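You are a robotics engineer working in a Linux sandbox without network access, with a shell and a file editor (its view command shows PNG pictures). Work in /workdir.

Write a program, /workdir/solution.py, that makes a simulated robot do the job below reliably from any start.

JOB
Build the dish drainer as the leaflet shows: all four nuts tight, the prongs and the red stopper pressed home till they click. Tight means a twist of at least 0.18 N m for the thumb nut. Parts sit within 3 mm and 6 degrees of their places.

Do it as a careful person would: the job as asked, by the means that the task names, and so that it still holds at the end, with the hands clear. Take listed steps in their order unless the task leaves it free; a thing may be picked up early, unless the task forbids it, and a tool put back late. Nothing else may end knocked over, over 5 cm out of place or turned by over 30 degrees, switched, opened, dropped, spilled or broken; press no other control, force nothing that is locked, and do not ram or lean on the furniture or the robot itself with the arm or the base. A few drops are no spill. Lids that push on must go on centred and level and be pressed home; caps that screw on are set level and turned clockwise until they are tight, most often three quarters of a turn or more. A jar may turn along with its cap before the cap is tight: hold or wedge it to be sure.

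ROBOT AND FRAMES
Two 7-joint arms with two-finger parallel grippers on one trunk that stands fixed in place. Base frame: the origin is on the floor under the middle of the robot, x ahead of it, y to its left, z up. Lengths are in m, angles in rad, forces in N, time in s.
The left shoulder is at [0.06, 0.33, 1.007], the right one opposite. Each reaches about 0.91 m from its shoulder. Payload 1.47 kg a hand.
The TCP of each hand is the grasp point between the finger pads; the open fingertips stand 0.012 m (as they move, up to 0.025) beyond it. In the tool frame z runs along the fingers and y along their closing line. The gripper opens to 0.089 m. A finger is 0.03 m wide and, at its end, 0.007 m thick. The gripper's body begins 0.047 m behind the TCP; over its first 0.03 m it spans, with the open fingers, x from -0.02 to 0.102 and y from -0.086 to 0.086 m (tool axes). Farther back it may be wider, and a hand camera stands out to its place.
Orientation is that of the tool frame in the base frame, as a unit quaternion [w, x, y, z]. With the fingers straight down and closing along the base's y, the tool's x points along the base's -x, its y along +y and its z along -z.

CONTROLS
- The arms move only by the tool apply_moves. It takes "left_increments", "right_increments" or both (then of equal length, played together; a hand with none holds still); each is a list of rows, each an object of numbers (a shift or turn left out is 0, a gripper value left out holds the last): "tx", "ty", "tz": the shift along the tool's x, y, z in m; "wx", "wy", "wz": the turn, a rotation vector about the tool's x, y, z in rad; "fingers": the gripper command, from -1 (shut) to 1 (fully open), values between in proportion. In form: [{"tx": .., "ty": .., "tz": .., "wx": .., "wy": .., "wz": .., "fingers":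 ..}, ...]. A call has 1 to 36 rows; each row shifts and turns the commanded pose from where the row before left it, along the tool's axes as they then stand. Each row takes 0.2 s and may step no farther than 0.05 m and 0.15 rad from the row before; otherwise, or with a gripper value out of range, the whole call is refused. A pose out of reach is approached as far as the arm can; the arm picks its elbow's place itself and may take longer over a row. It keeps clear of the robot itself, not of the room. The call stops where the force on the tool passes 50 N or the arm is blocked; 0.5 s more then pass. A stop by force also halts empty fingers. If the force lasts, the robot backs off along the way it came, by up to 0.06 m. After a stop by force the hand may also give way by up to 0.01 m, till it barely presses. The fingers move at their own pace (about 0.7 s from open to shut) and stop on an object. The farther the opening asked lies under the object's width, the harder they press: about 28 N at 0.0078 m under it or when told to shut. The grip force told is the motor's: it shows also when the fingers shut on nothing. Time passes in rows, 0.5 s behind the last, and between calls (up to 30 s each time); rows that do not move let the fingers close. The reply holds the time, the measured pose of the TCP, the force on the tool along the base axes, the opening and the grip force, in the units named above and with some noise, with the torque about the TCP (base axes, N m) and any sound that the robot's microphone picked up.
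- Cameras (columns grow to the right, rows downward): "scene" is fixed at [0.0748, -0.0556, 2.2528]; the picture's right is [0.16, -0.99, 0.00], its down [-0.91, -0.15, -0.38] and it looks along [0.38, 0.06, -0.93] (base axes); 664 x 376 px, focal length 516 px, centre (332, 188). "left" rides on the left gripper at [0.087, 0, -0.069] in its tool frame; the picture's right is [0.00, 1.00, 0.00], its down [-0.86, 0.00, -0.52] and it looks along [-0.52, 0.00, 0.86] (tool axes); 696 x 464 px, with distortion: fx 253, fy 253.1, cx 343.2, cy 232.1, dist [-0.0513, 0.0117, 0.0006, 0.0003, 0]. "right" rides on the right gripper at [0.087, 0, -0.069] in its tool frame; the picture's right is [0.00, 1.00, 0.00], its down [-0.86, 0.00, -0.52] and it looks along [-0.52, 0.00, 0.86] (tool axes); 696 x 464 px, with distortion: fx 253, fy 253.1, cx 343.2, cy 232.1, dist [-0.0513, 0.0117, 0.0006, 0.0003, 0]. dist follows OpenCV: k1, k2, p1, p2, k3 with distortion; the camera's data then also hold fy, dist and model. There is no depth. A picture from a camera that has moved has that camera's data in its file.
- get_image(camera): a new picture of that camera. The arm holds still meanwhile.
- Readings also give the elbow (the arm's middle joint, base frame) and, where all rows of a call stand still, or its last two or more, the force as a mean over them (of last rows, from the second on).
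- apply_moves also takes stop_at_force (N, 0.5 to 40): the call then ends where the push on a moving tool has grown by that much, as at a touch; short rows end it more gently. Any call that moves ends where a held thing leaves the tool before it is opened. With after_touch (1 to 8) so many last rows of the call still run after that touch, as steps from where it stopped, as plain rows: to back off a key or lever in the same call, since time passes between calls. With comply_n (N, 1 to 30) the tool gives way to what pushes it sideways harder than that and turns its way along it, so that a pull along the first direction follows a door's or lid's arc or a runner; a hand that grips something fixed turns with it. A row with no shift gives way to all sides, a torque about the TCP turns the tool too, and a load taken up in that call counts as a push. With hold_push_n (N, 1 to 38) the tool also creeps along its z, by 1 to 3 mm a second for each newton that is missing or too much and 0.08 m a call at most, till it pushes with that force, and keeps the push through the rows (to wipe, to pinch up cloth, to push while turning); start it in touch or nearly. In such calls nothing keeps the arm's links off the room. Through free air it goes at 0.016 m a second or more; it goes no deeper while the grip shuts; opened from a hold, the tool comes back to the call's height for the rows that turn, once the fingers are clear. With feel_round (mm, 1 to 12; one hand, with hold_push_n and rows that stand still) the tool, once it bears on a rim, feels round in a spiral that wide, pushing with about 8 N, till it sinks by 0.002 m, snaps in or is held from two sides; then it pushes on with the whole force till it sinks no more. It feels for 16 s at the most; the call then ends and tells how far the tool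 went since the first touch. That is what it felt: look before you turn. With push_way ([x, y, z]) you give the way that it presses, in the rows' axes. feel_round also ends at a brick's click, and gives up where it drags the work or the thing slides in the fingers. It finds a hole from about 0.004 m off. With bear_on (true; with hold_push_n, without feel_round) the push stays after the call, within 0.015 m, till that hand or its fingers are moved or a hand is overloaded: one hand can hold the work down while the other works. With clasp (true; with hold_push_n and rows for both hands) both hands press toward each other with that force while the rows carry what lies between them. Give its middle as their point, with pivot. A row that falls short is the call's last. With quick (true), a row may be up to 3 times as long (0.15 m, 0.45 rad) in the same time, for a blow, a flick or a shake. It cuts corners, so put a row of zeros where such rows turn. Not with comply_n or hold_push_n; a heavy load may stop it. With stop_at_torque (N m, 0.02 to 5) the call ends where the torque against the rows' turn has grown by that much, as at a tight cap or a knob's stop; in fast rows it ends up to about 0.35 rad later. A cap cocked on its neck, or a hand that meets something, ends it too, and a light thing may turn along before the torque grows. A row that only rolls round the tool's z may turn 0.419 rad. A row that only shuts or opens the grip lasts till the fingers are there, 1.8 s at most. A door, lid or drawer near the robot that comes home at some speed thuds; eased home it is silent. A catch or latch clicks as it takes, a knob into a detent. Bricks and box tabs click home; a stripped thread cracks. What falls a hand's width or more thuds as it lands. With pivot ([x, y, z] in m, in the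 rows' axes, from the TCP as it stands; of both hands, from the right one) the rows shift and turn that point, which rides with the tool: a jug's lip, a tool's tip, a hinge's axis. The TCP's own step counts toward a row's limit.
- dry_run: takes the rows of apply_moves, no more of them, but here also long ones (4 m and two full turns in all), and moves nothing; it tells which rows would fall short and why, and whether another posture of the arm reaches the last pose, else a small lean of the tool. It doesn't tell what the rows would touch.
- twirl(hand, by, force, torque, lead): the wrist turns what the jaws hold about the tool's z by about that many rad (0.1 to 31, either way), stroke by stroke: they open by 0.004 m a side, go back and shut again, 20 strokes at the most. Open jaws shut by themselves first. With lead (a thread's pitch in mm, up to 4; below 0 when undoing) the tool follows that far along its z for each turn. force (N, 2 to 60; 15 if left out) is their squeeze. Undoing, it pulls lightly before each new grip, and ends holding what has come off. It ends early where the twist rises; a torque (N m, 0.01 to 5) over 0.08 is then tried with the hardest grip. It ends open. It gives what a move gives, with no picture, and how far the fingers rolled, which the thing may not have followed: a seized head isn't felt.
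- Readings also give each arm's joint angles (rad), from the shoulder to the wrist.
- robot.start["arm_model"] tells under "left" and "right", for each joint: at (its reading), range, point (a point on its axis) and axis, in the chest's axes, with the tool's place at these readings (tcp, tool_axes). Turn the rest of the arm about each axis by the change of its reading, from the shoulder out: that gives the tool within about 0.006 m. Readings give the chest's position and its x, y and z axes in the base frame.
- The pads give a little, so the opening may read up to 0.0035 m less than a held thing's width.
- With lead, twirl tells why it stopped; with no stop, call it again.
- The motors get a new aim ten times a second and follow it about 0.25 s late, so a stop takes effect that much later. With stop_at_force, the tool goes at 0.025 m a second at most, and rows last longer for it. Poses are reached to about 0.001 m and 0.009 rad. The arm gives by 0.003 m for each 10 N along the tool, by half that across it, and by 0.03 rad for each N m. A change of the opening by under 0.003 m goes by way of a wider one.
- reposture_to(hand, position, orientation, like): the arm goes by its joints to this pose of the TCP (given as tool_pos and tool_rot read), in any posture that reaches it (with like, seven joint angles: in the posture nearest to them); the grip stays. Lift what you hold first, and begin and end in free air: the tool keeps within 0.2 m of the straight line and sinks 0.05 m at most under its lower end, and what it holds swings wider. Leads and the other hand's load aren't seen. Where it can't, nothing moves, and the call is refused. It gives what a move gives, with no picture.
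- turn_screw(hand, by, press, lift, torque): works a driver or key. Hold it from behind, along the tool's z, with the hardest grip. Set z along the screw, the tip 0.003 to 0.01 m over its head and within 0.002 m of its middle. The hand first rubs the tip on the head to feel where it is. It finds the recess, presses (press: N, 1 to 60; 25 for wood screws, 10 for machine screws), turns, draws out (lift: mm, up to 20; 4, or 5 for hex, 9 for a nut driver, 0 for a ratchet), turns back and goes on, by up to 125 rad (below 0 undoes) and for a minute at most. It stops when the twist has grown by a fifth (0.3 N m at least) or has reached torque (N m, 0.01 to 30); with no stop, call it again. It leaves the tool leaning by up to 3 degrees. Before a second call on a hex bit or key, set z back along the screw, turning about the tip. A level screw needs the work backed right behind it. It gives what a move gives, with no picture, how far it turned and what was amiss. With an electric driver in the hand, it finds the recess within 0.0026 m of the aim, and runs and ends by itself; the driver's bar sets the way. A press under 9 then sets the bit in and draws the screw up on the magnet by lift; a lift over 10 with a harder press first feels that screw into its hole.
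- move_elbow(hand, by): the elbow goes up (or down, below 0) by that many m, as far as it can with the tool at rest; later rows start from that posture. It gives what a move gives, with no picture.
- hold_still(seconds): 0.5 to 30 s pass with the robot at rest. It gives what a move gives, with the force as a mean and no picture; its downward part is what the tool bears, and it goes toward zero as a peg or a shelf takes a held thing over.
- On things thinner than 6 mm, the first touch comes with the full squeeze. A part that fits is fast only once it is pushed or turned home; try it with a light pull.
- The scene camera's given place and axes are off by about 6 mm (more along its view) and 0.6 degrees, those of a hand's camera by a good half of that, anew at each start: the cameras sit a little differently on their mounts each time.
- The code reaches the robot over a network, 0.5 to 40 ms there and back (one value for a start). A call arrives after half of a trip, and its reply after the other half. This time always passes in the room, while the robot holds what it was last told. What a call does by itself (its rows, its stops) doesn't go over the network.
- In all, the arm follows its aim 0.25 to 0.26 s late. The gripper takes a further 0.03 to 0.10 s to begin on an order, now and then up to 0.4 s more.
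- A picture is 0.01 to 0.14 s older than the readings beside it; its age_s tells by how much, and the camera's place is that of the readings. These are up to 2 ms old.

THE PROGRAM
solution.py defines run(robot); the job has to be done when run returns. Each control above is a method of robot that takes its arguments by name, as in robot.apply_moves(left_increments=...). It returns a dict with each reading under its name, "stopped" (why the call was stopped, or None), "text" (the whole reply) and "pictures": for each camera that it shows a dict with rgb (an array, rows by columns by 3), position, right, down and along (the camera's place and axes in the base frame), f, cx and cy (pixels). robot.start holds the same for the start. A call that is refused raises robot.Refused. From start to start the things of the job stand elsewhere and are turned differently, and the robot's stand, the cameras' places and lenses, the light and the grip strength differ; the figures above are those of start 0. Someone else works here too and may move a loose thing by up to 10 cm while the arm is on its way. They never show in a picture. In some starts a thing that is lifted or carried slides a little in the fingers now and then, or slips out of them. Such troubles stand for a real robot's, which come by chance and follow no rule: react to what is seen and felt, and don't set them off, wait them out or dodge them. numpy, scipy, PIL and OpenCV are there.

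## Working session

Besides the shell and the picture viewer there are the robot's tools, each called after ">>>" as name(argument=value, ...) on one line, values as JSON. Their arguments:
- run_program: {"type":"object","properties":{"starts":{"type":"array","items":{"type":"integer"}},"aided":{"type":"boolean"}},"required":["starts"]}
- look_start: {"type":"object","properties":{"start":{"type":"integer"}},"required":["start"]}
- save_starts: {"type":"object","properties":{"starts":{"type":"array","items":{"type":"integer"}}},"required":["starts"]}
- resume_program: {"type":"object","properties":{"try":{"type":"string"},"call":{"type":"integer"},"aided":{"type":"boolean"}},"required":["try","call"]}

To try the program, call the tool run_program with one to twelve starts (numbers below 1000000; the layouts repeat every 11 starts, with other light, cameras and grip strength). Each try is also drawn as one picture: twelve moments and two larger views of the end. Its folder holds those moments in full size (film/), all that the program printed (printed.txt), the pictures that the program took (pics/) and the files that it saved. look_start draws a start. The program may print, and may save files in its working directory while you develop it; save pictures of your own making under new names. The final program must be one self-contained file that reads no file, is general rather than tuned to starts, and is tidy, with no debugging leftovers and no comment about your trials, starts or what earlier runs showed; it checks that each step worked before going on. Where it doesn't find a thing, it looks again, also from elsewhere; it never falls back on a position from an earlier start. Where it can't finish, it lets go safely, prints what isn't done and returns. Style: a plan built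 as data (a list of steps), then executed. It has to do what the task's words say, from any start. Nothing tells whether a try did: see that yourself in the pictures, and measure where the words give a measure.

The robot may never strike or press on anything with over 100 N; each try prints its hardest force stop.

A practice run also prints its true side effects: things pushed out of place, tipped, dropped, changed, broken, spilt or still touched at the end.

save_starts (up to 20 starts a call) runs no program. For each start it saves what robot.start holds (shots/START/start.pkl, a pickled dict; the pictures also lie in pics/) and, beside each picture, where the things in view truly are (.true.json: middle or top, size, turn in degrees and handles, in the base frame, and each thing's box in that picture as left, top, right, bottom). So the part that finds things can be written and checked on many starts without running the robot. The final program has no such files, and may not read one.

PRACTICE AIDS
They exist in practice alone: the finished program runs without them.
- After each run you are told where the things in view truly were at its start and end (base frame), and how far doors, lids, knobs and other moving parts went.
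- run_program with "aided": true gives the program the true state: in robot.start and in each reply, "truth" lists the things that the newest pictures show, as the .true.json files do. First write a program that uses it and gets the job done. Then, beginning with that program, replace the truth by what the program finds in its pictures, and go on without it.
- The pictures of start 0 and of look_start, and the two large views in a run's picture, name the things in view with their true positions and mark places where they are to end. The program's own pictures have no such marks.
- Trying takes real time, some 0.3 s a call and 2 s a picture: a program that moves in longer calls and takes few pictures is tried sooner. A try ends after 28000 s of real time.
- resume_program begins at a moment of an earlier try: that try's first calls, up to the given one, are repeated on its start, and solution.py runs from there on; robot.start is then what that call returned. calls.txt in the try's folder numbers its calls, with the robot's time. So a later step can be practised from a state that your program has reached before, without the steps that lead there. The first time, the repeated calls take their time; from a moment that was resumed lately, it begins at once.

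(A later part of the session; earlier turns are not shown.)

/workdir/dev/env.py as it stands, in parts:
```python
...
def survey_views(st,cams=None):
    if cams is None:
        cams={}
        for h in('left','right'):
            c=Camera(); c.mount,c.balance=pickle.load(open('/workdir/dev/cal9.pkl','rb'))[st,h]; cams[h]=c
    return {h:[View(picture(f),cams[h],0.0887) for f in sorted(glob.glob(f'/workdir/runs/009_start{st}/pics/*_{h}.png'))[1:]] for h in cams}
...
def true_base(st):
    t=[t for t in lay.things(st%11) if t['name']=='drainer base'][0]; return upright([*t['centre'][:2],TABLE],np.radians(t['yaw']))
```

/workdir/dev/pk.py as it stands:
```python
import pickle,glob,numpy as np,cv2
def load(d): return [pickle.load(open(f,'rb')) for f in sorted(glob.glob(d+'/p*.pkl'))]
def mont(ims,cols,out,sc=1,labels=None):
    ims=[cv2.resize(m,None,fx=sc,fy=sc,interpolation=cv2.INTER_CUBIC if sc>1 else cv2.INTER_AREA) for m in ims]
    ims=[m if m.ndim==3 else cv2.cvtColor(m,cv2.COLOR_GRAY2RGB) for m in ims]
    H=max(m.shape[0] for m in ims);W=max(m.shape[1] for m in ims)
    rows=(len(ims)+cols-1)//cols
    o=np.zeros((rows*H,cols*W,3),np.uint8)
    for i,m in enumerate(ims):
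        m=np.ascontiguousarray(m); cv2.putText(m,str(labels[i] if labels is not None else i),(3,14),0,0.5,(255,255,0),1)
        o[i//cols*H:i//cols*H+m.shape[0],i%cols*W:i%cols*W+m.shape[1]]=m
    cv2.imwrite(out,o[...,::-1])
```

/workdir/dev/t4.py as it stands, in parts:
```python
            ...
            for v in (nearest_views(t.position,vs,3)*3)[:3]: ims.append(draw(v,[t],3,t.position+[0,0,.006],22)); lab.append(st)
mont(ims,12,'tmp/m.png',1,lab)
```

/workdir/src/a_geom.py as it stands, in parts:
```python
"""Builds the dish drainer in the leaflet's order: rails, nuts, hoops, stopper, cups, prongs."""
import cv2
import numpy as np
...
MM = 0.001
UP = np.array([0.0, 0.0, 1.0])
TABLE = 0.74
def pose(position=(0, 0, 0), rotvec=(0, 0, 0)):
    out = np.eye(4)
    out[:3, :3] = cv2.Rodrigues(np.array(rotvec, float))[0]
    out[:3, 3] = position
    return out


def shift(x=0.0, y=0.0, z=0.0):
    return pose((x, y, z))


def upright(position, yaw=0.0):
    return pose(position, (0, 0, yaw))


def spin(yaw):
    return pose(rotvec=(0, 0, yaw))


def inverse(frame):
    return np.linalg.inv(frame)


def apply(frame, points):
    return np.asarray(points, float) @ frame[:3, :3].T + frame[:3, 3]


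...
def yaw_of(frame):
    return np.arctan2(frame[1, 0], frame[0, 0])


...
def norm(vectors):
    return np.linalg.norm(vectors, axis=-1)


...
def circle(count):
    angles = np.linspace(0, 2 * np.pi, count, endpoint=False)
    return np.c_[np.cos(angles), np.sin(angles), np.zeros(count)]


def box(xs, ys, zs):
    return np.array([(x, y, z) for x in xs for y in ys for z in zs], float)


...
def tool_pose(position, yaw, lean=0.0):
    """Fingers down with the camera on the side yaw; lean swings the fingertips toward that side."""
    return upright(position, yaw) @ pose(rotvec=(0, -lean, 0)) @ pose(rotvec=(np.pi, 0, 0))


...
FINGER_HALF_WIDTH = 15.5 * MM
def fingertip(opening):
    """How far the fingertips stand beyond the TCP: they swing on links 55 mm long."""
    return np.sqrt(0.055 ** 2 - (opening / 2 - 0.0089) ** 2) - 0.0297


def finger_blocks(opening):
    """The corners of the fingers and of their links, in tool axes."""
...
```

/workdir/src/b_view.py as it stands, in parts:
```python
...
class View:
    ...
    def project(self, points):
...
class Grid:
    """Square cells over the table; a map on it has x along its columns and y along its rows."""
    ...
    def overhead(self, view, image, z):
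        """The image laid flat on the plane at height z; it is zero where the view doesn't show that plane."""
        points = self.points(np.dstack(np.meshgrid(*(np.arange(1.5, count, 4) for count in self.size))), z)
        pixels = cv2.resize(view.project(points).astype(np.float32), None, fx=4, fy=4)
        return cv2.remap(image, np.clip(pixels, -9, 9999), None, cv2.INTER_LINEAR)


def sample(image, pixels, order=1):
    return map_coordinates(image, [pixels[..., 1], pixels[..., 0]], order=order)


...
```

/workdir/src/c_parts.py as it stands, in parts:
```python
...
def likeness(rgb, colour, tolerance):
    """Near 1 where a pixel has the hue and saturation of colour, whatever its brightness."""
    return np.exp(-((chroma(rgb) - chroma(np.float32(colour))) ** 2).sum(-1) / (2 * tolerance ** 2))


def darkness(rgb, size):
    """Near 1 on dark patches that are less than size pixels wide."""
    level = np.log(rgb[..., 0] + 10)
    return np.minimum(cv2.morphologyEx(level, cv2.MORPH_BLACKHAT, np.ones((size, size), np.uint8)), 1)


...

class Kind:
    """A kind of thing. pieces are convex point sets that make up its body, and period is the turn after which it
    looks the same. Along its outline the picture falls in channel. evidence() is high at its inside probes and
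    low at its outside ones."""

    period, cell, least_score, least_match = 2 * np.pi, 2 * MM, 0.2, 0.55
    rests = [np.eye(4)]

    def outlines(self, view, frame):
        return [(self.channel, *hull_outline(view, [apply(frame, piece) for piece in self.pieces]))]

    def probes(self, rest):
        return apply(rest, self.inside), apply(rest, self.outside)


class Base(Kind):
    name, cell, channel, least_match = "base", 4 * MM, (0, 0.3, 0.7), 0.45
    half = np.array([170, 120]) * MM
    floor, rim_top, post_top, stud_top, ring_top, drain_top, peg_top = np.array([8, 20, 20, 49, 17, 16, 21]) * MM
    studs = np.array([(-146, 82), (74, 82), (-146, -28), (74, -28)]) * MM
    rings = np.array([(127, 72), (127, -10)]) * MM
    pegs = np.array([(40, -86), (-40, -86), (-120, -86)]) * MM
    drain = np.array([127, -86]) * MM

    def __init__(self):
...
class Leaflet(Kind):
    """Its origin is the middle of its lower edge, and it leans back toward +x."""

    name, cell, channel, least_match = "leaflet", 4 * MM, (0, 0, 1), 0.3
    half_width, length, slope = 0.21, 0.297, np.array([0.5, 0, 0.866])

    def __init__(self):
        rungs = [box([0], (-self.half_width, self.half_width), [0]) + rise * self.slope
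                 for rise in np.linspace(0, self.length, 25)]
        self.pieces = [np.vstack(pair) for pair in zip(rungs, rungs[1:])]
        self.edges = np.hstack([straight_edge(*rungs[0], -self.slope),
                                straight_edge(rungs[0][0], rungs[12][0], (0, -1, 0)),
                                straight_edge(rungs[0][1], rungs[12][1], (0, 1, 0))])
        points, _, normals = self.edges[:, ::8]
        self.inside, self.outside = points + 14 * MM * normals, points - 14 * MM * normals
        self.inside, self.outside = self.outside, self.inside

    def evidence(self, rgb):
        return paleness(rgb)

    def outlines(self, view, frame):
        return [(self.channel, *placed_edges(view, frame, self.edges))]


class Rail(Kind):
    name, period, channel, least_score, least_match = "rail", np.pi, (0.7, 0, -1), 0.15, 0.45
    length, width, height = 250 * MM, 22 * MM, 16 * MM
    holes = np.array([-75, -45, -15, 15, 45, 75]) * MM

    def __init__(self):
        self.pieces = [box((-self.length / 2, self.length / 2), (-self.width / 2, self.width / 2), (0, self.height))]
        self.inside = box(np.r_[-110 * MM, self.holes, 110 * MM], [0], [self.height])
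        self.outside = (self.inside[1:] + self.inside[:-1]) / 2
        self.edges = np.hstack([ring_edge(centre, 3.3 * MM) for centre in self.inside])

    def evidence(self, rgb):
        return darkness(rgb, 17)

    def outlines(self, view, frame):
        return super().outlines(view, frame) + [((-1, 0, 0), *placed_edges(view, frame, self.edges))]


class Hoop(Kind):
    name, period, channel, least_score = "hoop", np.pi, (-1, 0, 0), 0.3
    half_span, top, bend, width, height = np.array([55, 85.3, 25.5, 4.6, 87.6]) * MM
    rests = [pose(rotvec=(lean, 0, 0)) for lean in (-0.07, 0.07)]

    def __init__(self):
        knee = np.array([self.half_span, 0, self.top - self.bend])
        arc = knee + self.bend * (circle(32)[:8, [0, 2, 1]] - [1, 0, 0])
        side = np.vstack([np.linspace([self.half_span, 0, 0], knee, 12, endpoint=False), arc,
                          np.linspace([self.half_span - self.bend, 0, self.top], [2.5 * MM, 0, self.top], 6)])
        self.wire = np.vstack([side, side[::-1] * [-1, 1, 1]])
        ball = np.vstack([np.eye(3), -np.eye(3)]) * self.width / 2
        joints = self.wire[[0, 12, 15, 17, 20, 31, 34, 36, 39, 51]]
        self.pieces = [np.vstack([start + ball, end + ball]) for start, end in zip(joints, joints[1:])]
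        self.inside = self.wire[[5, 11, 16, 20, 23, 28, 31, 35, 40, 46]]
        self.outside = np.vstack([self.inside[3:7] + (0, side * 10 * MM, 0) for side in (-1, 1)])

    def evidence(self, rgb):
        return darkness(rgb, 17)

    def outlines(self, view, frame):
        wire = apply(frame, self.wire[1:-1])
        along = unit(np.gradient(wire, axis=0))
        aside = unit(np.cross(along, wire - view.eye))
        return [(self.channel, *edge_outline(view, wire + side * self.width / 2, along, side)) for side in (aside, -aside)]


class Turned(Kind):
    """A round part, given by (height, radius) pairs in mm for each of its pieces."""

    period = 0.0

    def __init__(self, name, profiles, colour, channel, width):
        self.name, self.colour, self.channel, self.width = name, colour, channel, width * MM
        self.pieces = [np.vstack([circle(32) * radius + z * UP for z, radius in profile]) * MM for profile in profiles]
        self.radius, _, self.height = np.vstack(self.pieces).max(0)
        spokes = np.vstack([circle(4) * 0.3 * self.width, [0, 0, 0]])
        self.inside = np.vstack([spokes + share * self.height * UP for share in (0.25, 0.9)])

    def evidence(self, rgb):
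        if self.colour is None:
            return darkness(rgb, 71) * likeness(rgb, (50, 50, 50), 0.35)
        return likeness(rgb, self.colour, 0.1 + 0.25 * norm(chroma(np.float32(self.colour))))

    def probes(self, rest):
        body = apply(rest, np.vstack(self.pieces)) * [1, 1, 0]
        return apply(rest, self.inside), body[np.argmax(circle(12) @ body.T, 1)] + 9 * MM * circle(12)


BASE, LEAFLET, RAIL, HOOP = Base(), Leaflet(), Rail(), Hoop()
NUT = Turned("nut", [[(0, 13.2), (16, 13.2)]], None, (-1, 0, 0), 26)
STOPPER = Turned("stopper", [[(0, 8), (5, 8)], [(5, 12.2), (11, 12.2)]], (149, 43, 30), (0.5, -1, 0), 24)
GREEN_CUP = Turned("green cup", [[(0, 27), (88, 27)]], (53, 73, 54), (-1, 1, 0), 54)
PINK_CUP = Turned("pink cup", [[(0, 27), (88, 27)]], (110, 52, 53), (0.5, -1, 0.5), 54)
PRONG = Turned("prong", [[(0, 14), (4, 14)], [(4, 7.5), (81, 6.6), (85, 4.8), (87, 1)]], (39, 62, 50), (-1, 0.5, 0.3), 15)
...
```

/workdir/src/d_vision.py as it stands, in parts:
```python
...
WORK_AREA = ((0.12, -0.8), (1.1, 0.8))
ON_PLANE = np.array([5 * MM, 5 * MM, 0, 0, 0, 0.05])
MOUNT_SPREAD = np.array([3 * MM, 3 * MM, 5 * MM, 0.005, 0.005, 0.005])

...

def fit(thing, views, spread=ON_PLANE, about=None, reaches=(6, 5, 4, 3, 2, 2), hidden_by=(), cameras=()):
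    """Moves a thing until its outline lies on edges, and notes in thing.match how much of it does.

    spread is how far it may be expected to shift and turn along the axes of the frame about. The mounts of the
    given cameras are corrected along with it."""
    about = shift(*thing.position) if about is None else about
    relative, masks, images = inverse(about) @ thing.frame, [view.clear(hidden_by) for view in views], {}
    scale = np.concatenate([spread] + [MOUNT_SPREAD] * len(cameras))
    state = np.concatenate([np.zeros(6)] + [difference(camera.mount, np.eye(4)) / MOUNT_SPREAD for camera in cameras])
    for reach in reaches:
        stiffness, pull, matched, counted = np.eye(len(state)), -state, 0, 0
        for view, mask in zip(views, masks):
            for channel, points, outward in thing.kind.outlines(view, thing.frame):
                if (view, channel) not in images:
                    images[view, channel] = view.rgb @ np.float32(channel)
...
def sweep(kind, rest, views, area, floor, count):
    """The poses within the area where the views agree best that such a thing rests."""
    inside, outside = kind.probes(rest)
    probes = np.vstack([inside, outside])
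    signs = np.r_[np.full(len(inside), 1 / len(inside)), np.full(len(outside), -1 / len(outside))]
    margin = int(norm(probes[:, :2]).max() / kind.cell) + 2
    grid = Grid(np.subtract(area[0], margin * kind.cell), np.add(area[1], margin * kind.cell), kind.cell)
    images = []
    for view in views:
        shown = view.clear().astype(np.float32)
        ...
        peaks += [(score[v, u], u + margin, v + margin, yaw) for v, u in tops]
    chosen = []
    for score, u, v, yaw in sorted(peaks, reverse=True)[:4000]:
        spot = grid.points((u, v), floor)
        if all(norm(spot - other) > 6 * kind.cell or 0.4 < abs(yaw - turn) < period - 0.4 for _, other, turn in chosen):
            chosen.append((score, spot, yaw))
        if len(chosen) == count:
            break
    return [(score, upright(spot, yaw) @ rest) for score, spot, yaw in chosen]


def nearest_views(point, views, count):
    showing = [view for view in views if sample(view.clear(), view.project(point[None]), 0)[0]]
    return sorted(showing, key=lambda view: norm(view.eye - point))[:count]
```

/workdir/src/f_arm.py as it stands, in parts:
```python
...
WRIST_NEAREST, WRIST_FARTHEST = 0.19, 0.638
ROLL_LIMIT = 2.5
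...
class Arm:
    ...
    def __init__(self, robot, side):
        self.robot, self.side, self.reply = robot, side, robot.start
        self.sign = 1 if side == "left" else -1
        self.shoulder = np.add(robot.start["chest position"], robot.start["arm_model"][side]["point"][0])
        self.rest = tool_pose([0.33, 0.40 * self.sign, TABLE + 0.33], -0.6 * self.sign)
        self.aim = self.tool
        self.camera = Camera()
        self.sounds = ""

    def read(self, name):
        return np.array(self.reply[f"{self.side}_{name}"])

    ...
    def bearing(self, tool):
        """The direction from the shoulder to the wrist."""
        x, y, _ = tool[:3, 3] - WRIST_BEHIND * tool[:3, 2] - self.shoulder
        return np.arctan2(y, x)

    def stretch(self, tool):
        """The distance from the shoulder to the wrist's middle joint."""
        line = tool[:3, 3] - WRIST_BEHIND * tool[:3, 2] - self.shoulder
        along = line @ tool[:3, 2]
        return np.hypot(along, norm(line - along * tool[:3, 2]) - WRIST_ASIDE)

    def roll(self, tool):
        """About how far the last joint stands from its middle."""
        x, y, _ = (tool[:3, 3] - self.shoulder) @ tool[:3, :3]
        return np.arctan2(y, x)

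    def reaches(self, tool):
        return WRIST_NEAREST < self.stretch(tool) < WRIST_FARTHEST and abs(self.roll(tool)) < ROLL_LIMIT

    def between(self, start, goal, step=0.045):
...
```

```bash
cd /workdir && python - <<'E'
s=open('src/c_parts.py').read()
a=s.index('class Kind:'); b=s.index('    def outlines')
s=s[:a]+'''class Kind:
    """A kind of thing.

    pieces are convex point sets that make up its body, period is the turn after which it looks the same, and rests
    are the ways it can lie on a table. Along its outline the picture falls in channel; evidence() is high at its
    inside probes and low at its outside ones. It meets its seat at the height entry, and is in place once it is
    less than slack over it."""

    period, cell, count, least_score, least_match = 2 * np.pi, 2 * MM, 1, 0.25, 0.55
    rests, spread = [np.eye(4)], np.array([4 * MM, 4 * MM, 0, 0, 0, 0.05])
    leans, offsets = (0.0, 0.15, -0.15, 0.3, -0.3, 0.45, -0.45, 0.6), (0.0,)
    gap, slack, clicks = 10 * MM, 2 * MM, False

    def grip(self, lean, offset):
        """The tool's pose in the part's frame."""
        low = max(self.grip_height, 2.5 * MM + FINGER_HALF_WIDTH * abs(np.sin(lean)))
        return tool_pose((offset, 0, low), 0, lean) @ shift(z=self.grip_depth - fingertip(self.width))

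'''+s[b:]
s=s.replace('"base", 4 * MM, (0, 0.3, 0.7), 0.45','"base", 4 * MM, (0, 0.3, 0.7), 0.5')
s=s.replace('"leaflet", 4 * MM, (0, 0, 1), 0.3','"leaflet", 4 * MM, (0, 0, 1), 0.7')
s=s.replace('''points + 14 * MM * normals, points - 14 * MM * normals
        self.inside, self.outside = self.outside, self.inside''','points - 14 * MM * normals, points + 14 * MM * normals')
s=s.replace('''    name, period, channel, least_score, least_match = "rail", np.pi, (0.7, 0, -1), 0.15, 0.45
    length, width, height = 250 * MM, 22 * MM, 16 * MM
''','''    name, count, period, channel, least_score = "rail", 2, np.pi, (0.7, 0, -1), 0.15
    length, width, height, entry, grip_height, grip_depth = np.array([250, 22, 16, 29, 3, 0]) * MM
    offsets = np.array([0, 30, -30, 60, -60]) * MM
''')
s=s.replace('''    name, period, channel, least_score = "hoop", np.pi, (-1, 0, 0), 0.3
''','''    name, count, period, channel = "hoop", 6, np.pi, (-1, 0, 0)
''')
s=s.replace('''    rests = [pose(rotvec=(lean, 0, 0)) for lean in (-0.07, 0.07)]
''','''    entry, slack, gap, grip_height, grip_depth = np.array([12, 5, 7, 85.3, 13]) * MM
    rests = [pose((0, 0, 3 * MM), (lean, 0, 0)) for lean in (-0.06, 0.06)]
    spread = np.array([4 * MM, 4 * MM, 0, 0.04, 0, 0.05])
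''')
s=s.replace('''    period = 0.0

    def __init__(self, name, profiles, colour, channel, width):
        self.name, self.colour, self.channel, self.width = name, colour, channel, width * MM
        self.pieces = [np.vstack([circle(32) * radius + z * UP for z, radius in profile]) * MM for profile in profiles]
        self.radius, _, self.height = np.vstack(self.pieces).max(0)
''','''    period, offsets, spread = 0.0, np.array([0, 6, -6]) * MM, np.array([4 * MM, 4 * MM, 0, 0, 0, 0])

    def __init__(self):
        self.pieces = [np.vstack([circle(32) * radius + z * UP for z, radius in profile]) * MM
                       for profile in self.profiles]
''').replace('given by (height, radius) pairs in mm for each of its pieces','whose profiles give (height, radius) pairs in mm for each of its pieces')
s=s.replace('''        if self.colour is None:
            return darkness(rgb, 71) * likeness(rgb, (50, 50, 50), 0.35)
''','')
a=s.index('BASE, LEAFLET, RAIL')
s=s[:a]+'''class Nut(Turned):
    name, count, colour, channel, least_match = "nut", 4, (38, 36, 35), (-1, 0, 0), 0.35
    profiles = [[(0, 13.2), (16, 13.2)]]
    width, height, entry, slack, grip_height, grip_depth = np.array([26, 16, 13, 9.5, 3, 0]) * MM

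    def evidence(self, rgb):
        return darkness(rgb, 91) * likeness(rgb, self.colour, 0.3)


class Stopper(Turned):
    name, colour, channel, clicks, least_match = "stopper", (149, 43, 30), (0.5, -1, 0), True, 0.5
    profiles = [[(0, 7.5), (7, 7.5)], [(7, 12), (16, 12)]]
    width, height, entry, grip_height, grip_depth = np.array([24, 16, 7, 8.5, 0]) * MM


class GreenCup(Turned):
    name, colour, channel = "green cup", (53, 73, 54), (-1, 1, 0)
    profiles = [[(0, 27), (88, 27)]]
    width, height, entry, grip_height, grip_depth = np.array([54, 88, 9, 68, 14]) * MM


class PinkCup(GreenCup):
    name, colour, channel = "pink cup", (110, 52, 53), (0.5, -1, 0.5)


class Prong(Turned):
    name, count, colour, channel, clicks = "prong", 3, (39, 62, 50), (-1, 0.5, 0.3), True
    profiles = [[(0, 14), (4, 14)], [(4, 7.5), (81, 6.6), (85, 4.8), (87, 1)]]
    width, height, entry, grip_height, grip_depth = np.array([15, 87, 13, 66, 14]) * MM


BASE, LEAFLET = Base(), Leaflet()
PARTS = RAIL, HOOP, GREEN_CUP, PINK_CUP, PRONG, STOPPER, NUT = \\
    Rail(), Hoop(), GreenCup(), PinkCup(), Prong(), Stopper(), Nut()


class Thing:
    """A thing as last seen. match is the share of its outline that showed; seat is its place once it is built in."""

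    def __init__(self, kind, frame, score=0.0):
        self.kind, self.frame, self.score, self.match, self.seat = kind, frame, score, 0.0, None

    @property
    def position(self):
        return self.frame[:3, 3]

    @property
    def pieces(self):
        return [apply(self.frame, piece) for piece in self.kind.pieces]

    @property
    def footprint(self):
        return cv2.convexHull(np.vstack(self.pieces)[:, :2].astype(np.float32))[:, 0]

    def overlaps(self, other):
        shared = cv2.intersectConvexConvex(self.footprint / MM, other.footprint / MM)[0]
        smaller = min(cv2.contourArea(thing.footprint / MM) for thing in (self, other))
        return shared > 0.3 * smaller or norm(self.position - other.position) < 15 * MM


'''
open('src/c_parts.py','w').write(s)
s=open('src/d_vision.py').read()
s=s.replace("ON_PLANE = np.array([5 * MM, 5 * MM, 0, 0, 0, 0.05])\n","").replace("spread=ON_PLANE, about=None,","spread=None, about=None,")
s=s.replace("    about = shift(*thing.position) if about is None else about\n","    spread = thing.kind.spread if spread is None else spread\n    about = upright(thing.position, yaw_of(thing.frame)) if about is None else about\n")
s=s.replace("return [(score, upright(spot, yaw) @ rest) for","return [Thing(kind, upright(spot, yaw) @ rest, score) for").replace('"""The poses within the area where the views agree best that such a thing rests."""','"""The likeliest things of a kind that rest within the area, going by all the views together."""')
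open('src/d_vision.py','w').write(s)
s=open('src/f_arm.py').read()
s=s.replace("0.40 * self.sign, TABLE + 0.33], -0.6","0.36 * self.sign, TABLE + 0.33], -0.3")
s=s.replace('''        return WRIST_NEAREST < self.stretch(tool) < WRIST_FARTHEST and abs(self.roll(tool)) < ROLL_LIMIT
''','''        return (WRIST_NEAREST < self.stretch(tool) < WRIST_FARTHEST and abs(self.roll(tool)) < ROLL_LIMIT
                and self.sign * (tool[1, 3] + 0.1 * tool[1, 0]) > -0.12 - 0.25 * tool[0, 3])
''')
open('src/f_arm.py','w').write(s)
E
cat > src/e_world.py <<'E'
# ---------------------------------------------------------------------------- what stands on the table

TRAY_FLOOR, TRAY_RIM, HOLDER_TOP = TABLE + np.array([4, 15, 26]) * MM
MARGINS = np.array([0, 2, 4, 8, 14]) * MM


def disc(radius):
    return cv2.getStructuringElement(cv2.MORPH_ELLIPSE, (2 * int(round(radius)) + 1,) * 2)


def around(point, distance):
    return point[:2] - distance, point[:2] + distance


class World:
    """The things that have been seen, and maps of the table: floor bears things, ground adds rims and walls."""

    def __init__(self):
        self.grid = Grid((0.0, -0.9), (1.2, 0.9), 2 * MM)
        self.base, self.leaflet, self.parts = None, None, []
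        self.table = np.ones(self.grid.shape, np.uint8)
        self.floor = np.full(self.grid.shape, (TABLE + TRAY_FLOOR) / 2, np.float32)
        self.ground = self.floor.copy()

    @property
    def things(self):
        return [thing for thing in (self.base, self.leaflet) if thing] + self.parts

    def loose(self, kind):
        return [thing for thing in self.parts if thing.kind is kind and thing.seat is None]

    def seated(self, seat):
        return next((thing for thing in self.parts if thing.seat is seat), None)

    def move_base(self, frame):
        self.base.frame = frame
        for thing in self.parts:
            if thing.seat is not None:
                thing.frame = frame @ thing.seat

    def floor_at(self, point):
        if np.all(np.abs(apply(inverse(self.base.frame), point)[:2]) < BASE.half):
            return TABLE + BASE.floor
        return float(self.grid.read(self.floor, point))

    def paint(self, layer, points, value):
        cells = ((points[:, :2] - self.grid.low) / self.grid.cell * 16).round().astype(np.int32)
        cv2.fillConvexPoly(layer, cv2.convexHull(cells), float(value), shift=4)

    def map_table(self, views):
        """Tells the table from the trays on it and the space around it, by where wood shows."""
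        layers = []
        for view in views:
            rgb, clear = view.rgb, view.clear(self.things, 3)
            wood = (likeness(rgb, WOOD, 0.2) > 0.5) & (rgb[..., 0] > 50)
            layers.append(self.grid.overhead(view, np.dstack([wood * clear, clear]).astype(np.float32), TABLE + 2 * MM))
        wooden, seen = cv2.split(sum(layers))
        bare = cv2.morphologyEx((wooden > np.maximum(0.6 * seen, 1.5)).astype(np.uint8), cv2.MORPH_OPEN, disc(4))
        self.table[:] = 0
        cv2.fillConvexPoly(self.table, cv2.convexHull(cv2.findNonZero(bare)), 1)
        distances = [cv2.distanceTransform(1 - known.astype(np.uint8), cv2.DIST_L2, 3)
                     for known in (wooden > 0.9, (wooden <= 0.9) & (seen > 1.5))]
        trays = (distances[1] < distances[0]) * self.table
        for thing in (self.base, self.leaflet):
            self.paint(trays, thing.footprint, 0)
        trays = cv2.morphologyEx(trays, cv2.MORPH_OPEN, np.ones((45, 45), np.uint8))
        self.floor[:] = np.where(cv2.erode(trays, disc(4)), TRAY_FLOOR, TABLE)
        self.ground[:] = np.where(trays > cv2.erode(trays, disc(5)), TRAY_RIM, self.floor)
        for hoop in self.loose(HOOP):
            for foot in HOOP.wire[[0, -1]]:
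                self.paint(self.ground, apply(hoop.frame, foot + box((-11, 11), (-22, 22), [0]) * MM), HOLDER_TOP)
        rows = np.flatnonzero(self.table.any(1))
        self.ground[:rows[0] + 20] = self.ground[rows[-1] + 20:] = TABLE + 1

    def heights(self, without=()):
        """A map of how high everything but these things reaches."""
        layer = np.zeros_like(self.ground)
        pieces = [piece for thing in self.things if thing not in without for piece in thing.pieces]
        for piece in sorted(pieces, key=lambda points: points[:, 2].max()):
            self.paint(layer, piece, piece[:, 2].max())
        return np.maximum(layer, self.ground)

    def obstacles(self, without=()):
        """That map, widened by each of the MARGINS in turn."""
        layer = self.heights(without)
        return np.dstack([cv2.dilate(layer, disc(margin / self.grid.cell)) for margin in MARGINS])

    def room(self, obstacles, points):
        """How many of the MARGINS these points keep; 0 means that they touch something."""
        return int(np.all(points[:, 2:] > self.grid.read(obstacles, points), 0).sum())

    def spot(self, kind, views, area):
        """The loose things of a kind that the views show within the area, the clearest first."""
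        others = [thing for thing in self.parts if thing.seat is not None or (thing.kind is not kind and thing.match)]
        candidates, found = [], []
        for rest in kind.rests:
            for thing in sweep(kind, rest, views, area, TRAY_FLOOR, kind.count + 5):
                if self.grid.read(self.table, thing.position) and not thing.overlaps(self.leaflet):
                    thing.frame[2, 3] += self.floor_at(thing.position) - TRAY_FLOOR
                    candidates.append(fit(thing, nearest_views(thing, views, 5), reaches=(8, 6, 4, 3, 2, 2)))
        for thing in sorted(candidates, key=lambda candidate: -candidate.score * candidate.match):
            if thing.match > kind.least_match and not any(thing.overlaps(other) for other in others + found):
                if norm(apply(inverse(self.base.frame), thing.position)[:2] - BASE.drain) > 15 * MM or kind is not NUT:
                    found.append(thing)
        return found[:kind.count]

    def update(self, views, area, kinds=PARTS):
        """Brings the loose parts within the area up to date. One that doesn't show keeps its place, with no match."""
        for kind in kinds:
            known = self.loose(kind)
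            missing = kind.count - sum(thing.kind is kind for thing in self.parts)
            lost = [thing for thing in known if np.all((area[0] < thing.position[:2]) & (thing.position[:2] < area[1]))]
            lost += [thing for thing in known if not thing.match and thing not in lost]
            if not lost and not missing:
                continue
            for thing in lost:
                thing.match = 0.0
            strangers = []
            for new in self.spot(kind, views, area):
                old = next((thing for thing in known if norm(thing.position - new.position) < 12 * MM), None)
                if old:
                    old.frame, old.match = new.frame, new.match
                else:
                    strangers.append(new)
            for new in strangers:
                lost = [thing for thing in lost if not thing.match]
                if missing:
                    self.parts.append(new)
                    missing -= 1
                elif lost and (new.match > 0.65 or len(views) > 2):
                    old = min(lost, key=lambda thing: norm(thing.position - new.position))
                    old.frame, old.match = new.frame, new.match


E
python - <<'E'
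s=open('/workdir/src/d_vision.py').read()
a=s.index('def nearest_views')
s=s[:a]+'''def nearest_views(thing, views, count):
    probes = apply(thing.frame, thing.kind.inside)
    showing = [view for view in views if sample(view.clear(), view.project(probes), 0).mean() > 0.4]
    return sorted(showing, key=lambda view: norm(view.eye - thing.position))[:count]


'''
open('/workdir/src/d_vision.py','w').write(s)
E
cat > src/g_plan.py <<'E'
# ---------------------------------------------------------------------------- choosing grips and ways

CARRY_HEIGHT = TABLE + 0.125
FLUTE = np.pi / 6
Carry = namedtuple("Carry", "cost arm thing grip target")


def lattice(corners, spacing):
    """Points on the faces of a block whose corners are ordered as box() orders them."""
    block = corners.reshape(2, 2, 2, 3)
    for axis in range(3):
        count = int(norm(np.diff(block, axis=axis)).max() / spacing) + 2
        block = np.linspace(block.take(0, axis), block.take(1, axis), count, axis=axis)
    surface = np.ones(block.shape[:3], bool)
    surface[1:-1, 1:-1, 1:-1] = False
    return block[surface]


@lru_cache(maxsize=64)
def gripper_points(opening):
    """Points on the fingers, the gripper's body, the camera and the wrist, in tool axes."""
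    fingers = finger_blocks(opening)
    body = [box((-38, 38), (-66, 66), (-150, -58)) * MM, box((38, 120), (-25, 25), (-110, -54)) * MM]
    return np.vstack([lattice(block, 4 * MM) for block in fingers[:2]]
                     + [lattice(block, 9 * MM) for block in fingers[2:] + body]
                     + [lattice(box((-50, 50), (-50, 50), (-300, -150)) * MM, 30 * MM)])


def raised(tool, points):
    """The tool's pose, lifted until these points on it pass over everything that stands on the table."""
    return shift(z=max(0.0, CARRY_HEIGHT - apply(tool, points)[:, 2].min())) @ tool


def best_turn(world, obstacles, arm, kind, frame, grip, opening):
    """Of the turns that leave a part at frame looking the same, the one that suits the grip best, and its cost."""
    best = np.inf, None
    for turn in np.arange(0, 2 * np.pi - 0.01, kind.period or np.pi / 12):
        tool = frame @ spin(turn) @ grip
        if tool[2, 2] < -0.3 and abs(tool[2, 1]) < 0.2 and arm.reaches(tool) \
                and arm.reaches(shift(z=CARRY_HEIGHT - frame[2, 3]) @ tool):
            room = world.room(obstacles, apply(tool, gripper_points(opening)))
            cost = (np.inf, 8, 3, 1, 0.3, 0)[room] + 0.1 * arm.roll(tool) ** 2 + 30 * max(arm.stretch(tool) - 0.6, 0)
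            best = min(best, (cost, spin(turn)), key=lambda option: option[0])
    return best


def plan_carry(world, arms, thing, target, obstacles=None):
    """The easiest way for one arm to take a thing to target, or None. grip is the tool's pose in the thing's frame."""
    kind, best = thing.kind, None
    obstacles = world.obstacles([thing]) if obstacles is None else obstacles
    for effort, lean, offset, gap in sorted((2.5 * abs(lean) + 0.4 * bool(offset) + 30 * abs(offset) + 1.5 * tight,
                                             lean, offset, kind.gap * (1 - 0.5 * tight))
                                            for lean in kind.leans for offset in kind.offsets for tight in (0, 1)):
        for arm in arms:
            if best and effort > best.cost:
                return best
            grip = kind.grip(lean, offset)
            taking, take = best_turn(world, obstacles, arm, kind, thing.frame, grip, kind.width + 2 * gap)
            if take is None:
                continue
            leaving, leave = best_turn(world, obstacles, arm, kind, target, grip, kind.width + 2 * RELEASE_GAP)
            if leave is not None and (best is None or effort + taking + leaving < best.cost):
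                best = Carry(effort + taking + leaving, arm, thing, take @ grip, kind.width + 2 * gap,
                             target @ leave @ inverse(take))
    return best


def free_places(world, thing, near, keep_out=()):
    """Poses where a thing can stand with room around it, the nearest to the given point first."""
    heights = world.heights([thing])
    taken = ((heights > world.floor + 1 * MM) | (world.table == 0)).astype(np.uint8)
    for other in keep_out:
        world.paint(taken, other.footprint, 1)
    room = cv2.distanceTransform(1 - taken, cv2.DIST_L2, 3) * world.grid.cell
    spots = box(np.arange(0.25, 0.8, 0.02), np.arange(-0.5, 0.5, 0.02), [TABLE])
    places = []
    for spot in spots[np.argsort(norm(spots[:, :2] - near[:2]))]:
        for yaw in (0, np.pi / 2) if thing.kind.period else (0,):
            place = upright((*spot[:2], world.floor_at(spot)), yaw)
            spare = world.grid.read(room, apply(place, thing.kind.inside)).min()
            if spare > 30 * MM and all(norm(spot - other[:3, 3]) > 0.05 for other in places):
                places.append(place)
    return places


def plan_strokes(world, arm, nut):
    """The widest range of yaws, in whole flutes, through which the arm can turn a nut: where it starts, and its size."""
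    obstacles, points = world.obstacles([nut]), gripper_points(NUT.width + 2 * RELEASE_GAP)
    centre = nut.position + (4.5 * MM + fingertip(NUT.width)) * UP
    best, run = (0.0, 0), 0
    for yaw in arm.bearing(tool_pose(centre, 0)) + FLUTE * np.arange(-4.5, 5):
        tool = tool_pose(centre, yaw)
        free = arm.reaches(shift(z=0.04) @ tool) and world.room(obstacles, apply(tool, points)) >= 4
        run = run + 1 if free else 0
        if run - 1 > best[1]:
            best = yaw, run - 1
    return tool_pose(centre, best[0]), best[1] * FLUTE


def plan_drag(world, arms):
    """Where the base has to stand so that an upright hand reaches every stud and rail, as far as there is room."""
    spots = np.array([(x, y, 0.11) for x, y in np.vstack([BASE.studs, BASE.studs.reshape(2, 2, 2).mean(1)])])
    blocked = (world.ground > TABLE + 1 * MM) | (cv2.erode(world.table, disc(5)) == 0)
    rim = BASE.edges[0] * [0.96, 0.94, 1]
    frame = world.base.frame
    for _ in range(30):
        if all(any(arm.stretch(tool_pose(spot, 0)) < WRIST_FARTHEST - 6 * MM for arm in arms)
               for spot in apply(frame, spots)):
            break
        nearer = shift(x=-5 * MM) @ frame
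        if world.grid.read(blocked, apply(nearer, rim)).any():
            break
        frame = nearer
    return frame


E
sed -i 's/"cost arm thing grip target"/"cost arm thing grip opening target"/; s/^FLUTE = np.pi \/ 6/RELEASE_GAP = 5 * MM\nFLUTE = np.pi \/ 6/' src/g_plan.py
sed -i 's/^import cv2$/from collections import namedtuple\nfrom functools import lru_cache\n\nimport cv2/; /least_squares/d' src/a_geom.py
cat > dev/t6.py <<'E'
from env import *
ims=[];out={}
for st in range(110,121):
    V=survey_views(st); vs=V['left']+V['right']; W=World(); t0=time.time()
    W.base=fit(Thing(BASE,true_base(st)),vs); W.leaflet=fit(sweep(LEAFLET,np.eye(4),vs,WORK_AREA,TABLE,1)[0],vs)
    W.update(vs,WORK_AREA,[RAIL]); W.map_table(vs); W.parts=[]; W.update(vs,WORK_AREA); W.map_table(vs)
    print(st,len(W.parts),(W.leaflet.position*1000).round(),' '.join('%s(%d,%d,%d)'%(t.kind.name[0],*t.position[:2]*1000,W.floor_at(t.position)*1000-739.5) for t in W.parts if t.kind in(PRONG,STOPPER,NUT)),round(time.time()-t0))
    H=W.heights(); m=cv2.applyColorMap(np.clip(np.sqrt(np.maximum(H-TABLE,0)/0.3)*255,0,255).astype(np.uint8),cv2.COLORMAP_TURBO)[...,::-1].copy(); m[W.table==0]//=2
    ims.append(m.transpose(1,0,2)[::-1,::-1][80:530,40:-40])
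    out[st]=(W.table,W.floor,W.ground,W.base.frame,W.leaflet.frame,[(PARTS.index(t.kind),t.frame) for t in W.parts])
mont(ims,4,'tmp/m.png',0.55,range(11)); pickle.dump(out,open('dev/worlds.pkl','wb'))
E
python dev/t6.py
```

```text
110 18 [813. -36. 740.] p(507,532,0) p(420,335,0) p(643,432,4) s(398,-374,0) n(575,149,0) n(512,131,0) n(453,157,0) n(883,334,0) 27
111 18 [865.  11. 740.] p(637,344,0) p(485,-65,0) p(816,134,0) s(575,-415,4) n(502,397,0) n(572,268,4) n(520,283,4) n(832,336,0) 26
112 18 [785.  94. 740.] p(601,544,0) p(463,570,0) p(368,266,0) s(364,-77,0) n(467,467,4) n(804,436,0) n(739,289,0) n(518,491,0) 26
113 18 [736. -22. 740.] p(776,278,0) p(628,300,4) p(465,486,0) s(328,-536,0) n(662,397,0) n(367,312,4) n(524,472,0) n(500,385,4) 26
114 18 [865. -34. 740.] p(847,317,0) p(460,382,0) p(666,552,0) s(645,-465,0) n(653,377,4) n(558,374,4) n(468,266,0) n(671,433,4) 32
115 18 [782.  72. 740.] p(764,438,0) p(473,588,0) p(590,402,4) s(714,-293,0) n(768,349,0) n(664,403,4) n(527,591,0) n(629,454,4) 29
116 18 [838.   9. 740.] p(705,362,4) p(627,322,4) p(432,442,0) s(767,-475,0) n(477,337,4) n(807,345,0) n(639,462,0) n(490,388,4) 26
117 18 [625.  34. 740.] p(424,494,0) p(282,483,4) p(218,353,0) s(227,-234,0) n(675,434,0) n(363,412,4) n(265,581,0) n(209,204,0) 24
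118 18 [786.  -5. 740.] p(743,435,0) p(569,485,4) p(407,410,4) s(507,-282,4) n(504,444,4) n(417,161,0) n(376,330,0) n(596,575,0) 21
119 18 [869.  13. 740.] p(518,570,0) p(463,288,0) p(685,526,0) s(687,-450,0) n(502,215,0) n(676,437,4) n(460,421,0) n(497,113,0) 16
120 18 [824.  72. 740.] p(841,325,0) p(518,535,0) p(614,430,4) s(1104,65,0) n(679,376,4) n(471,246,4) n(678,428,4) n(626,512,0) 21
```

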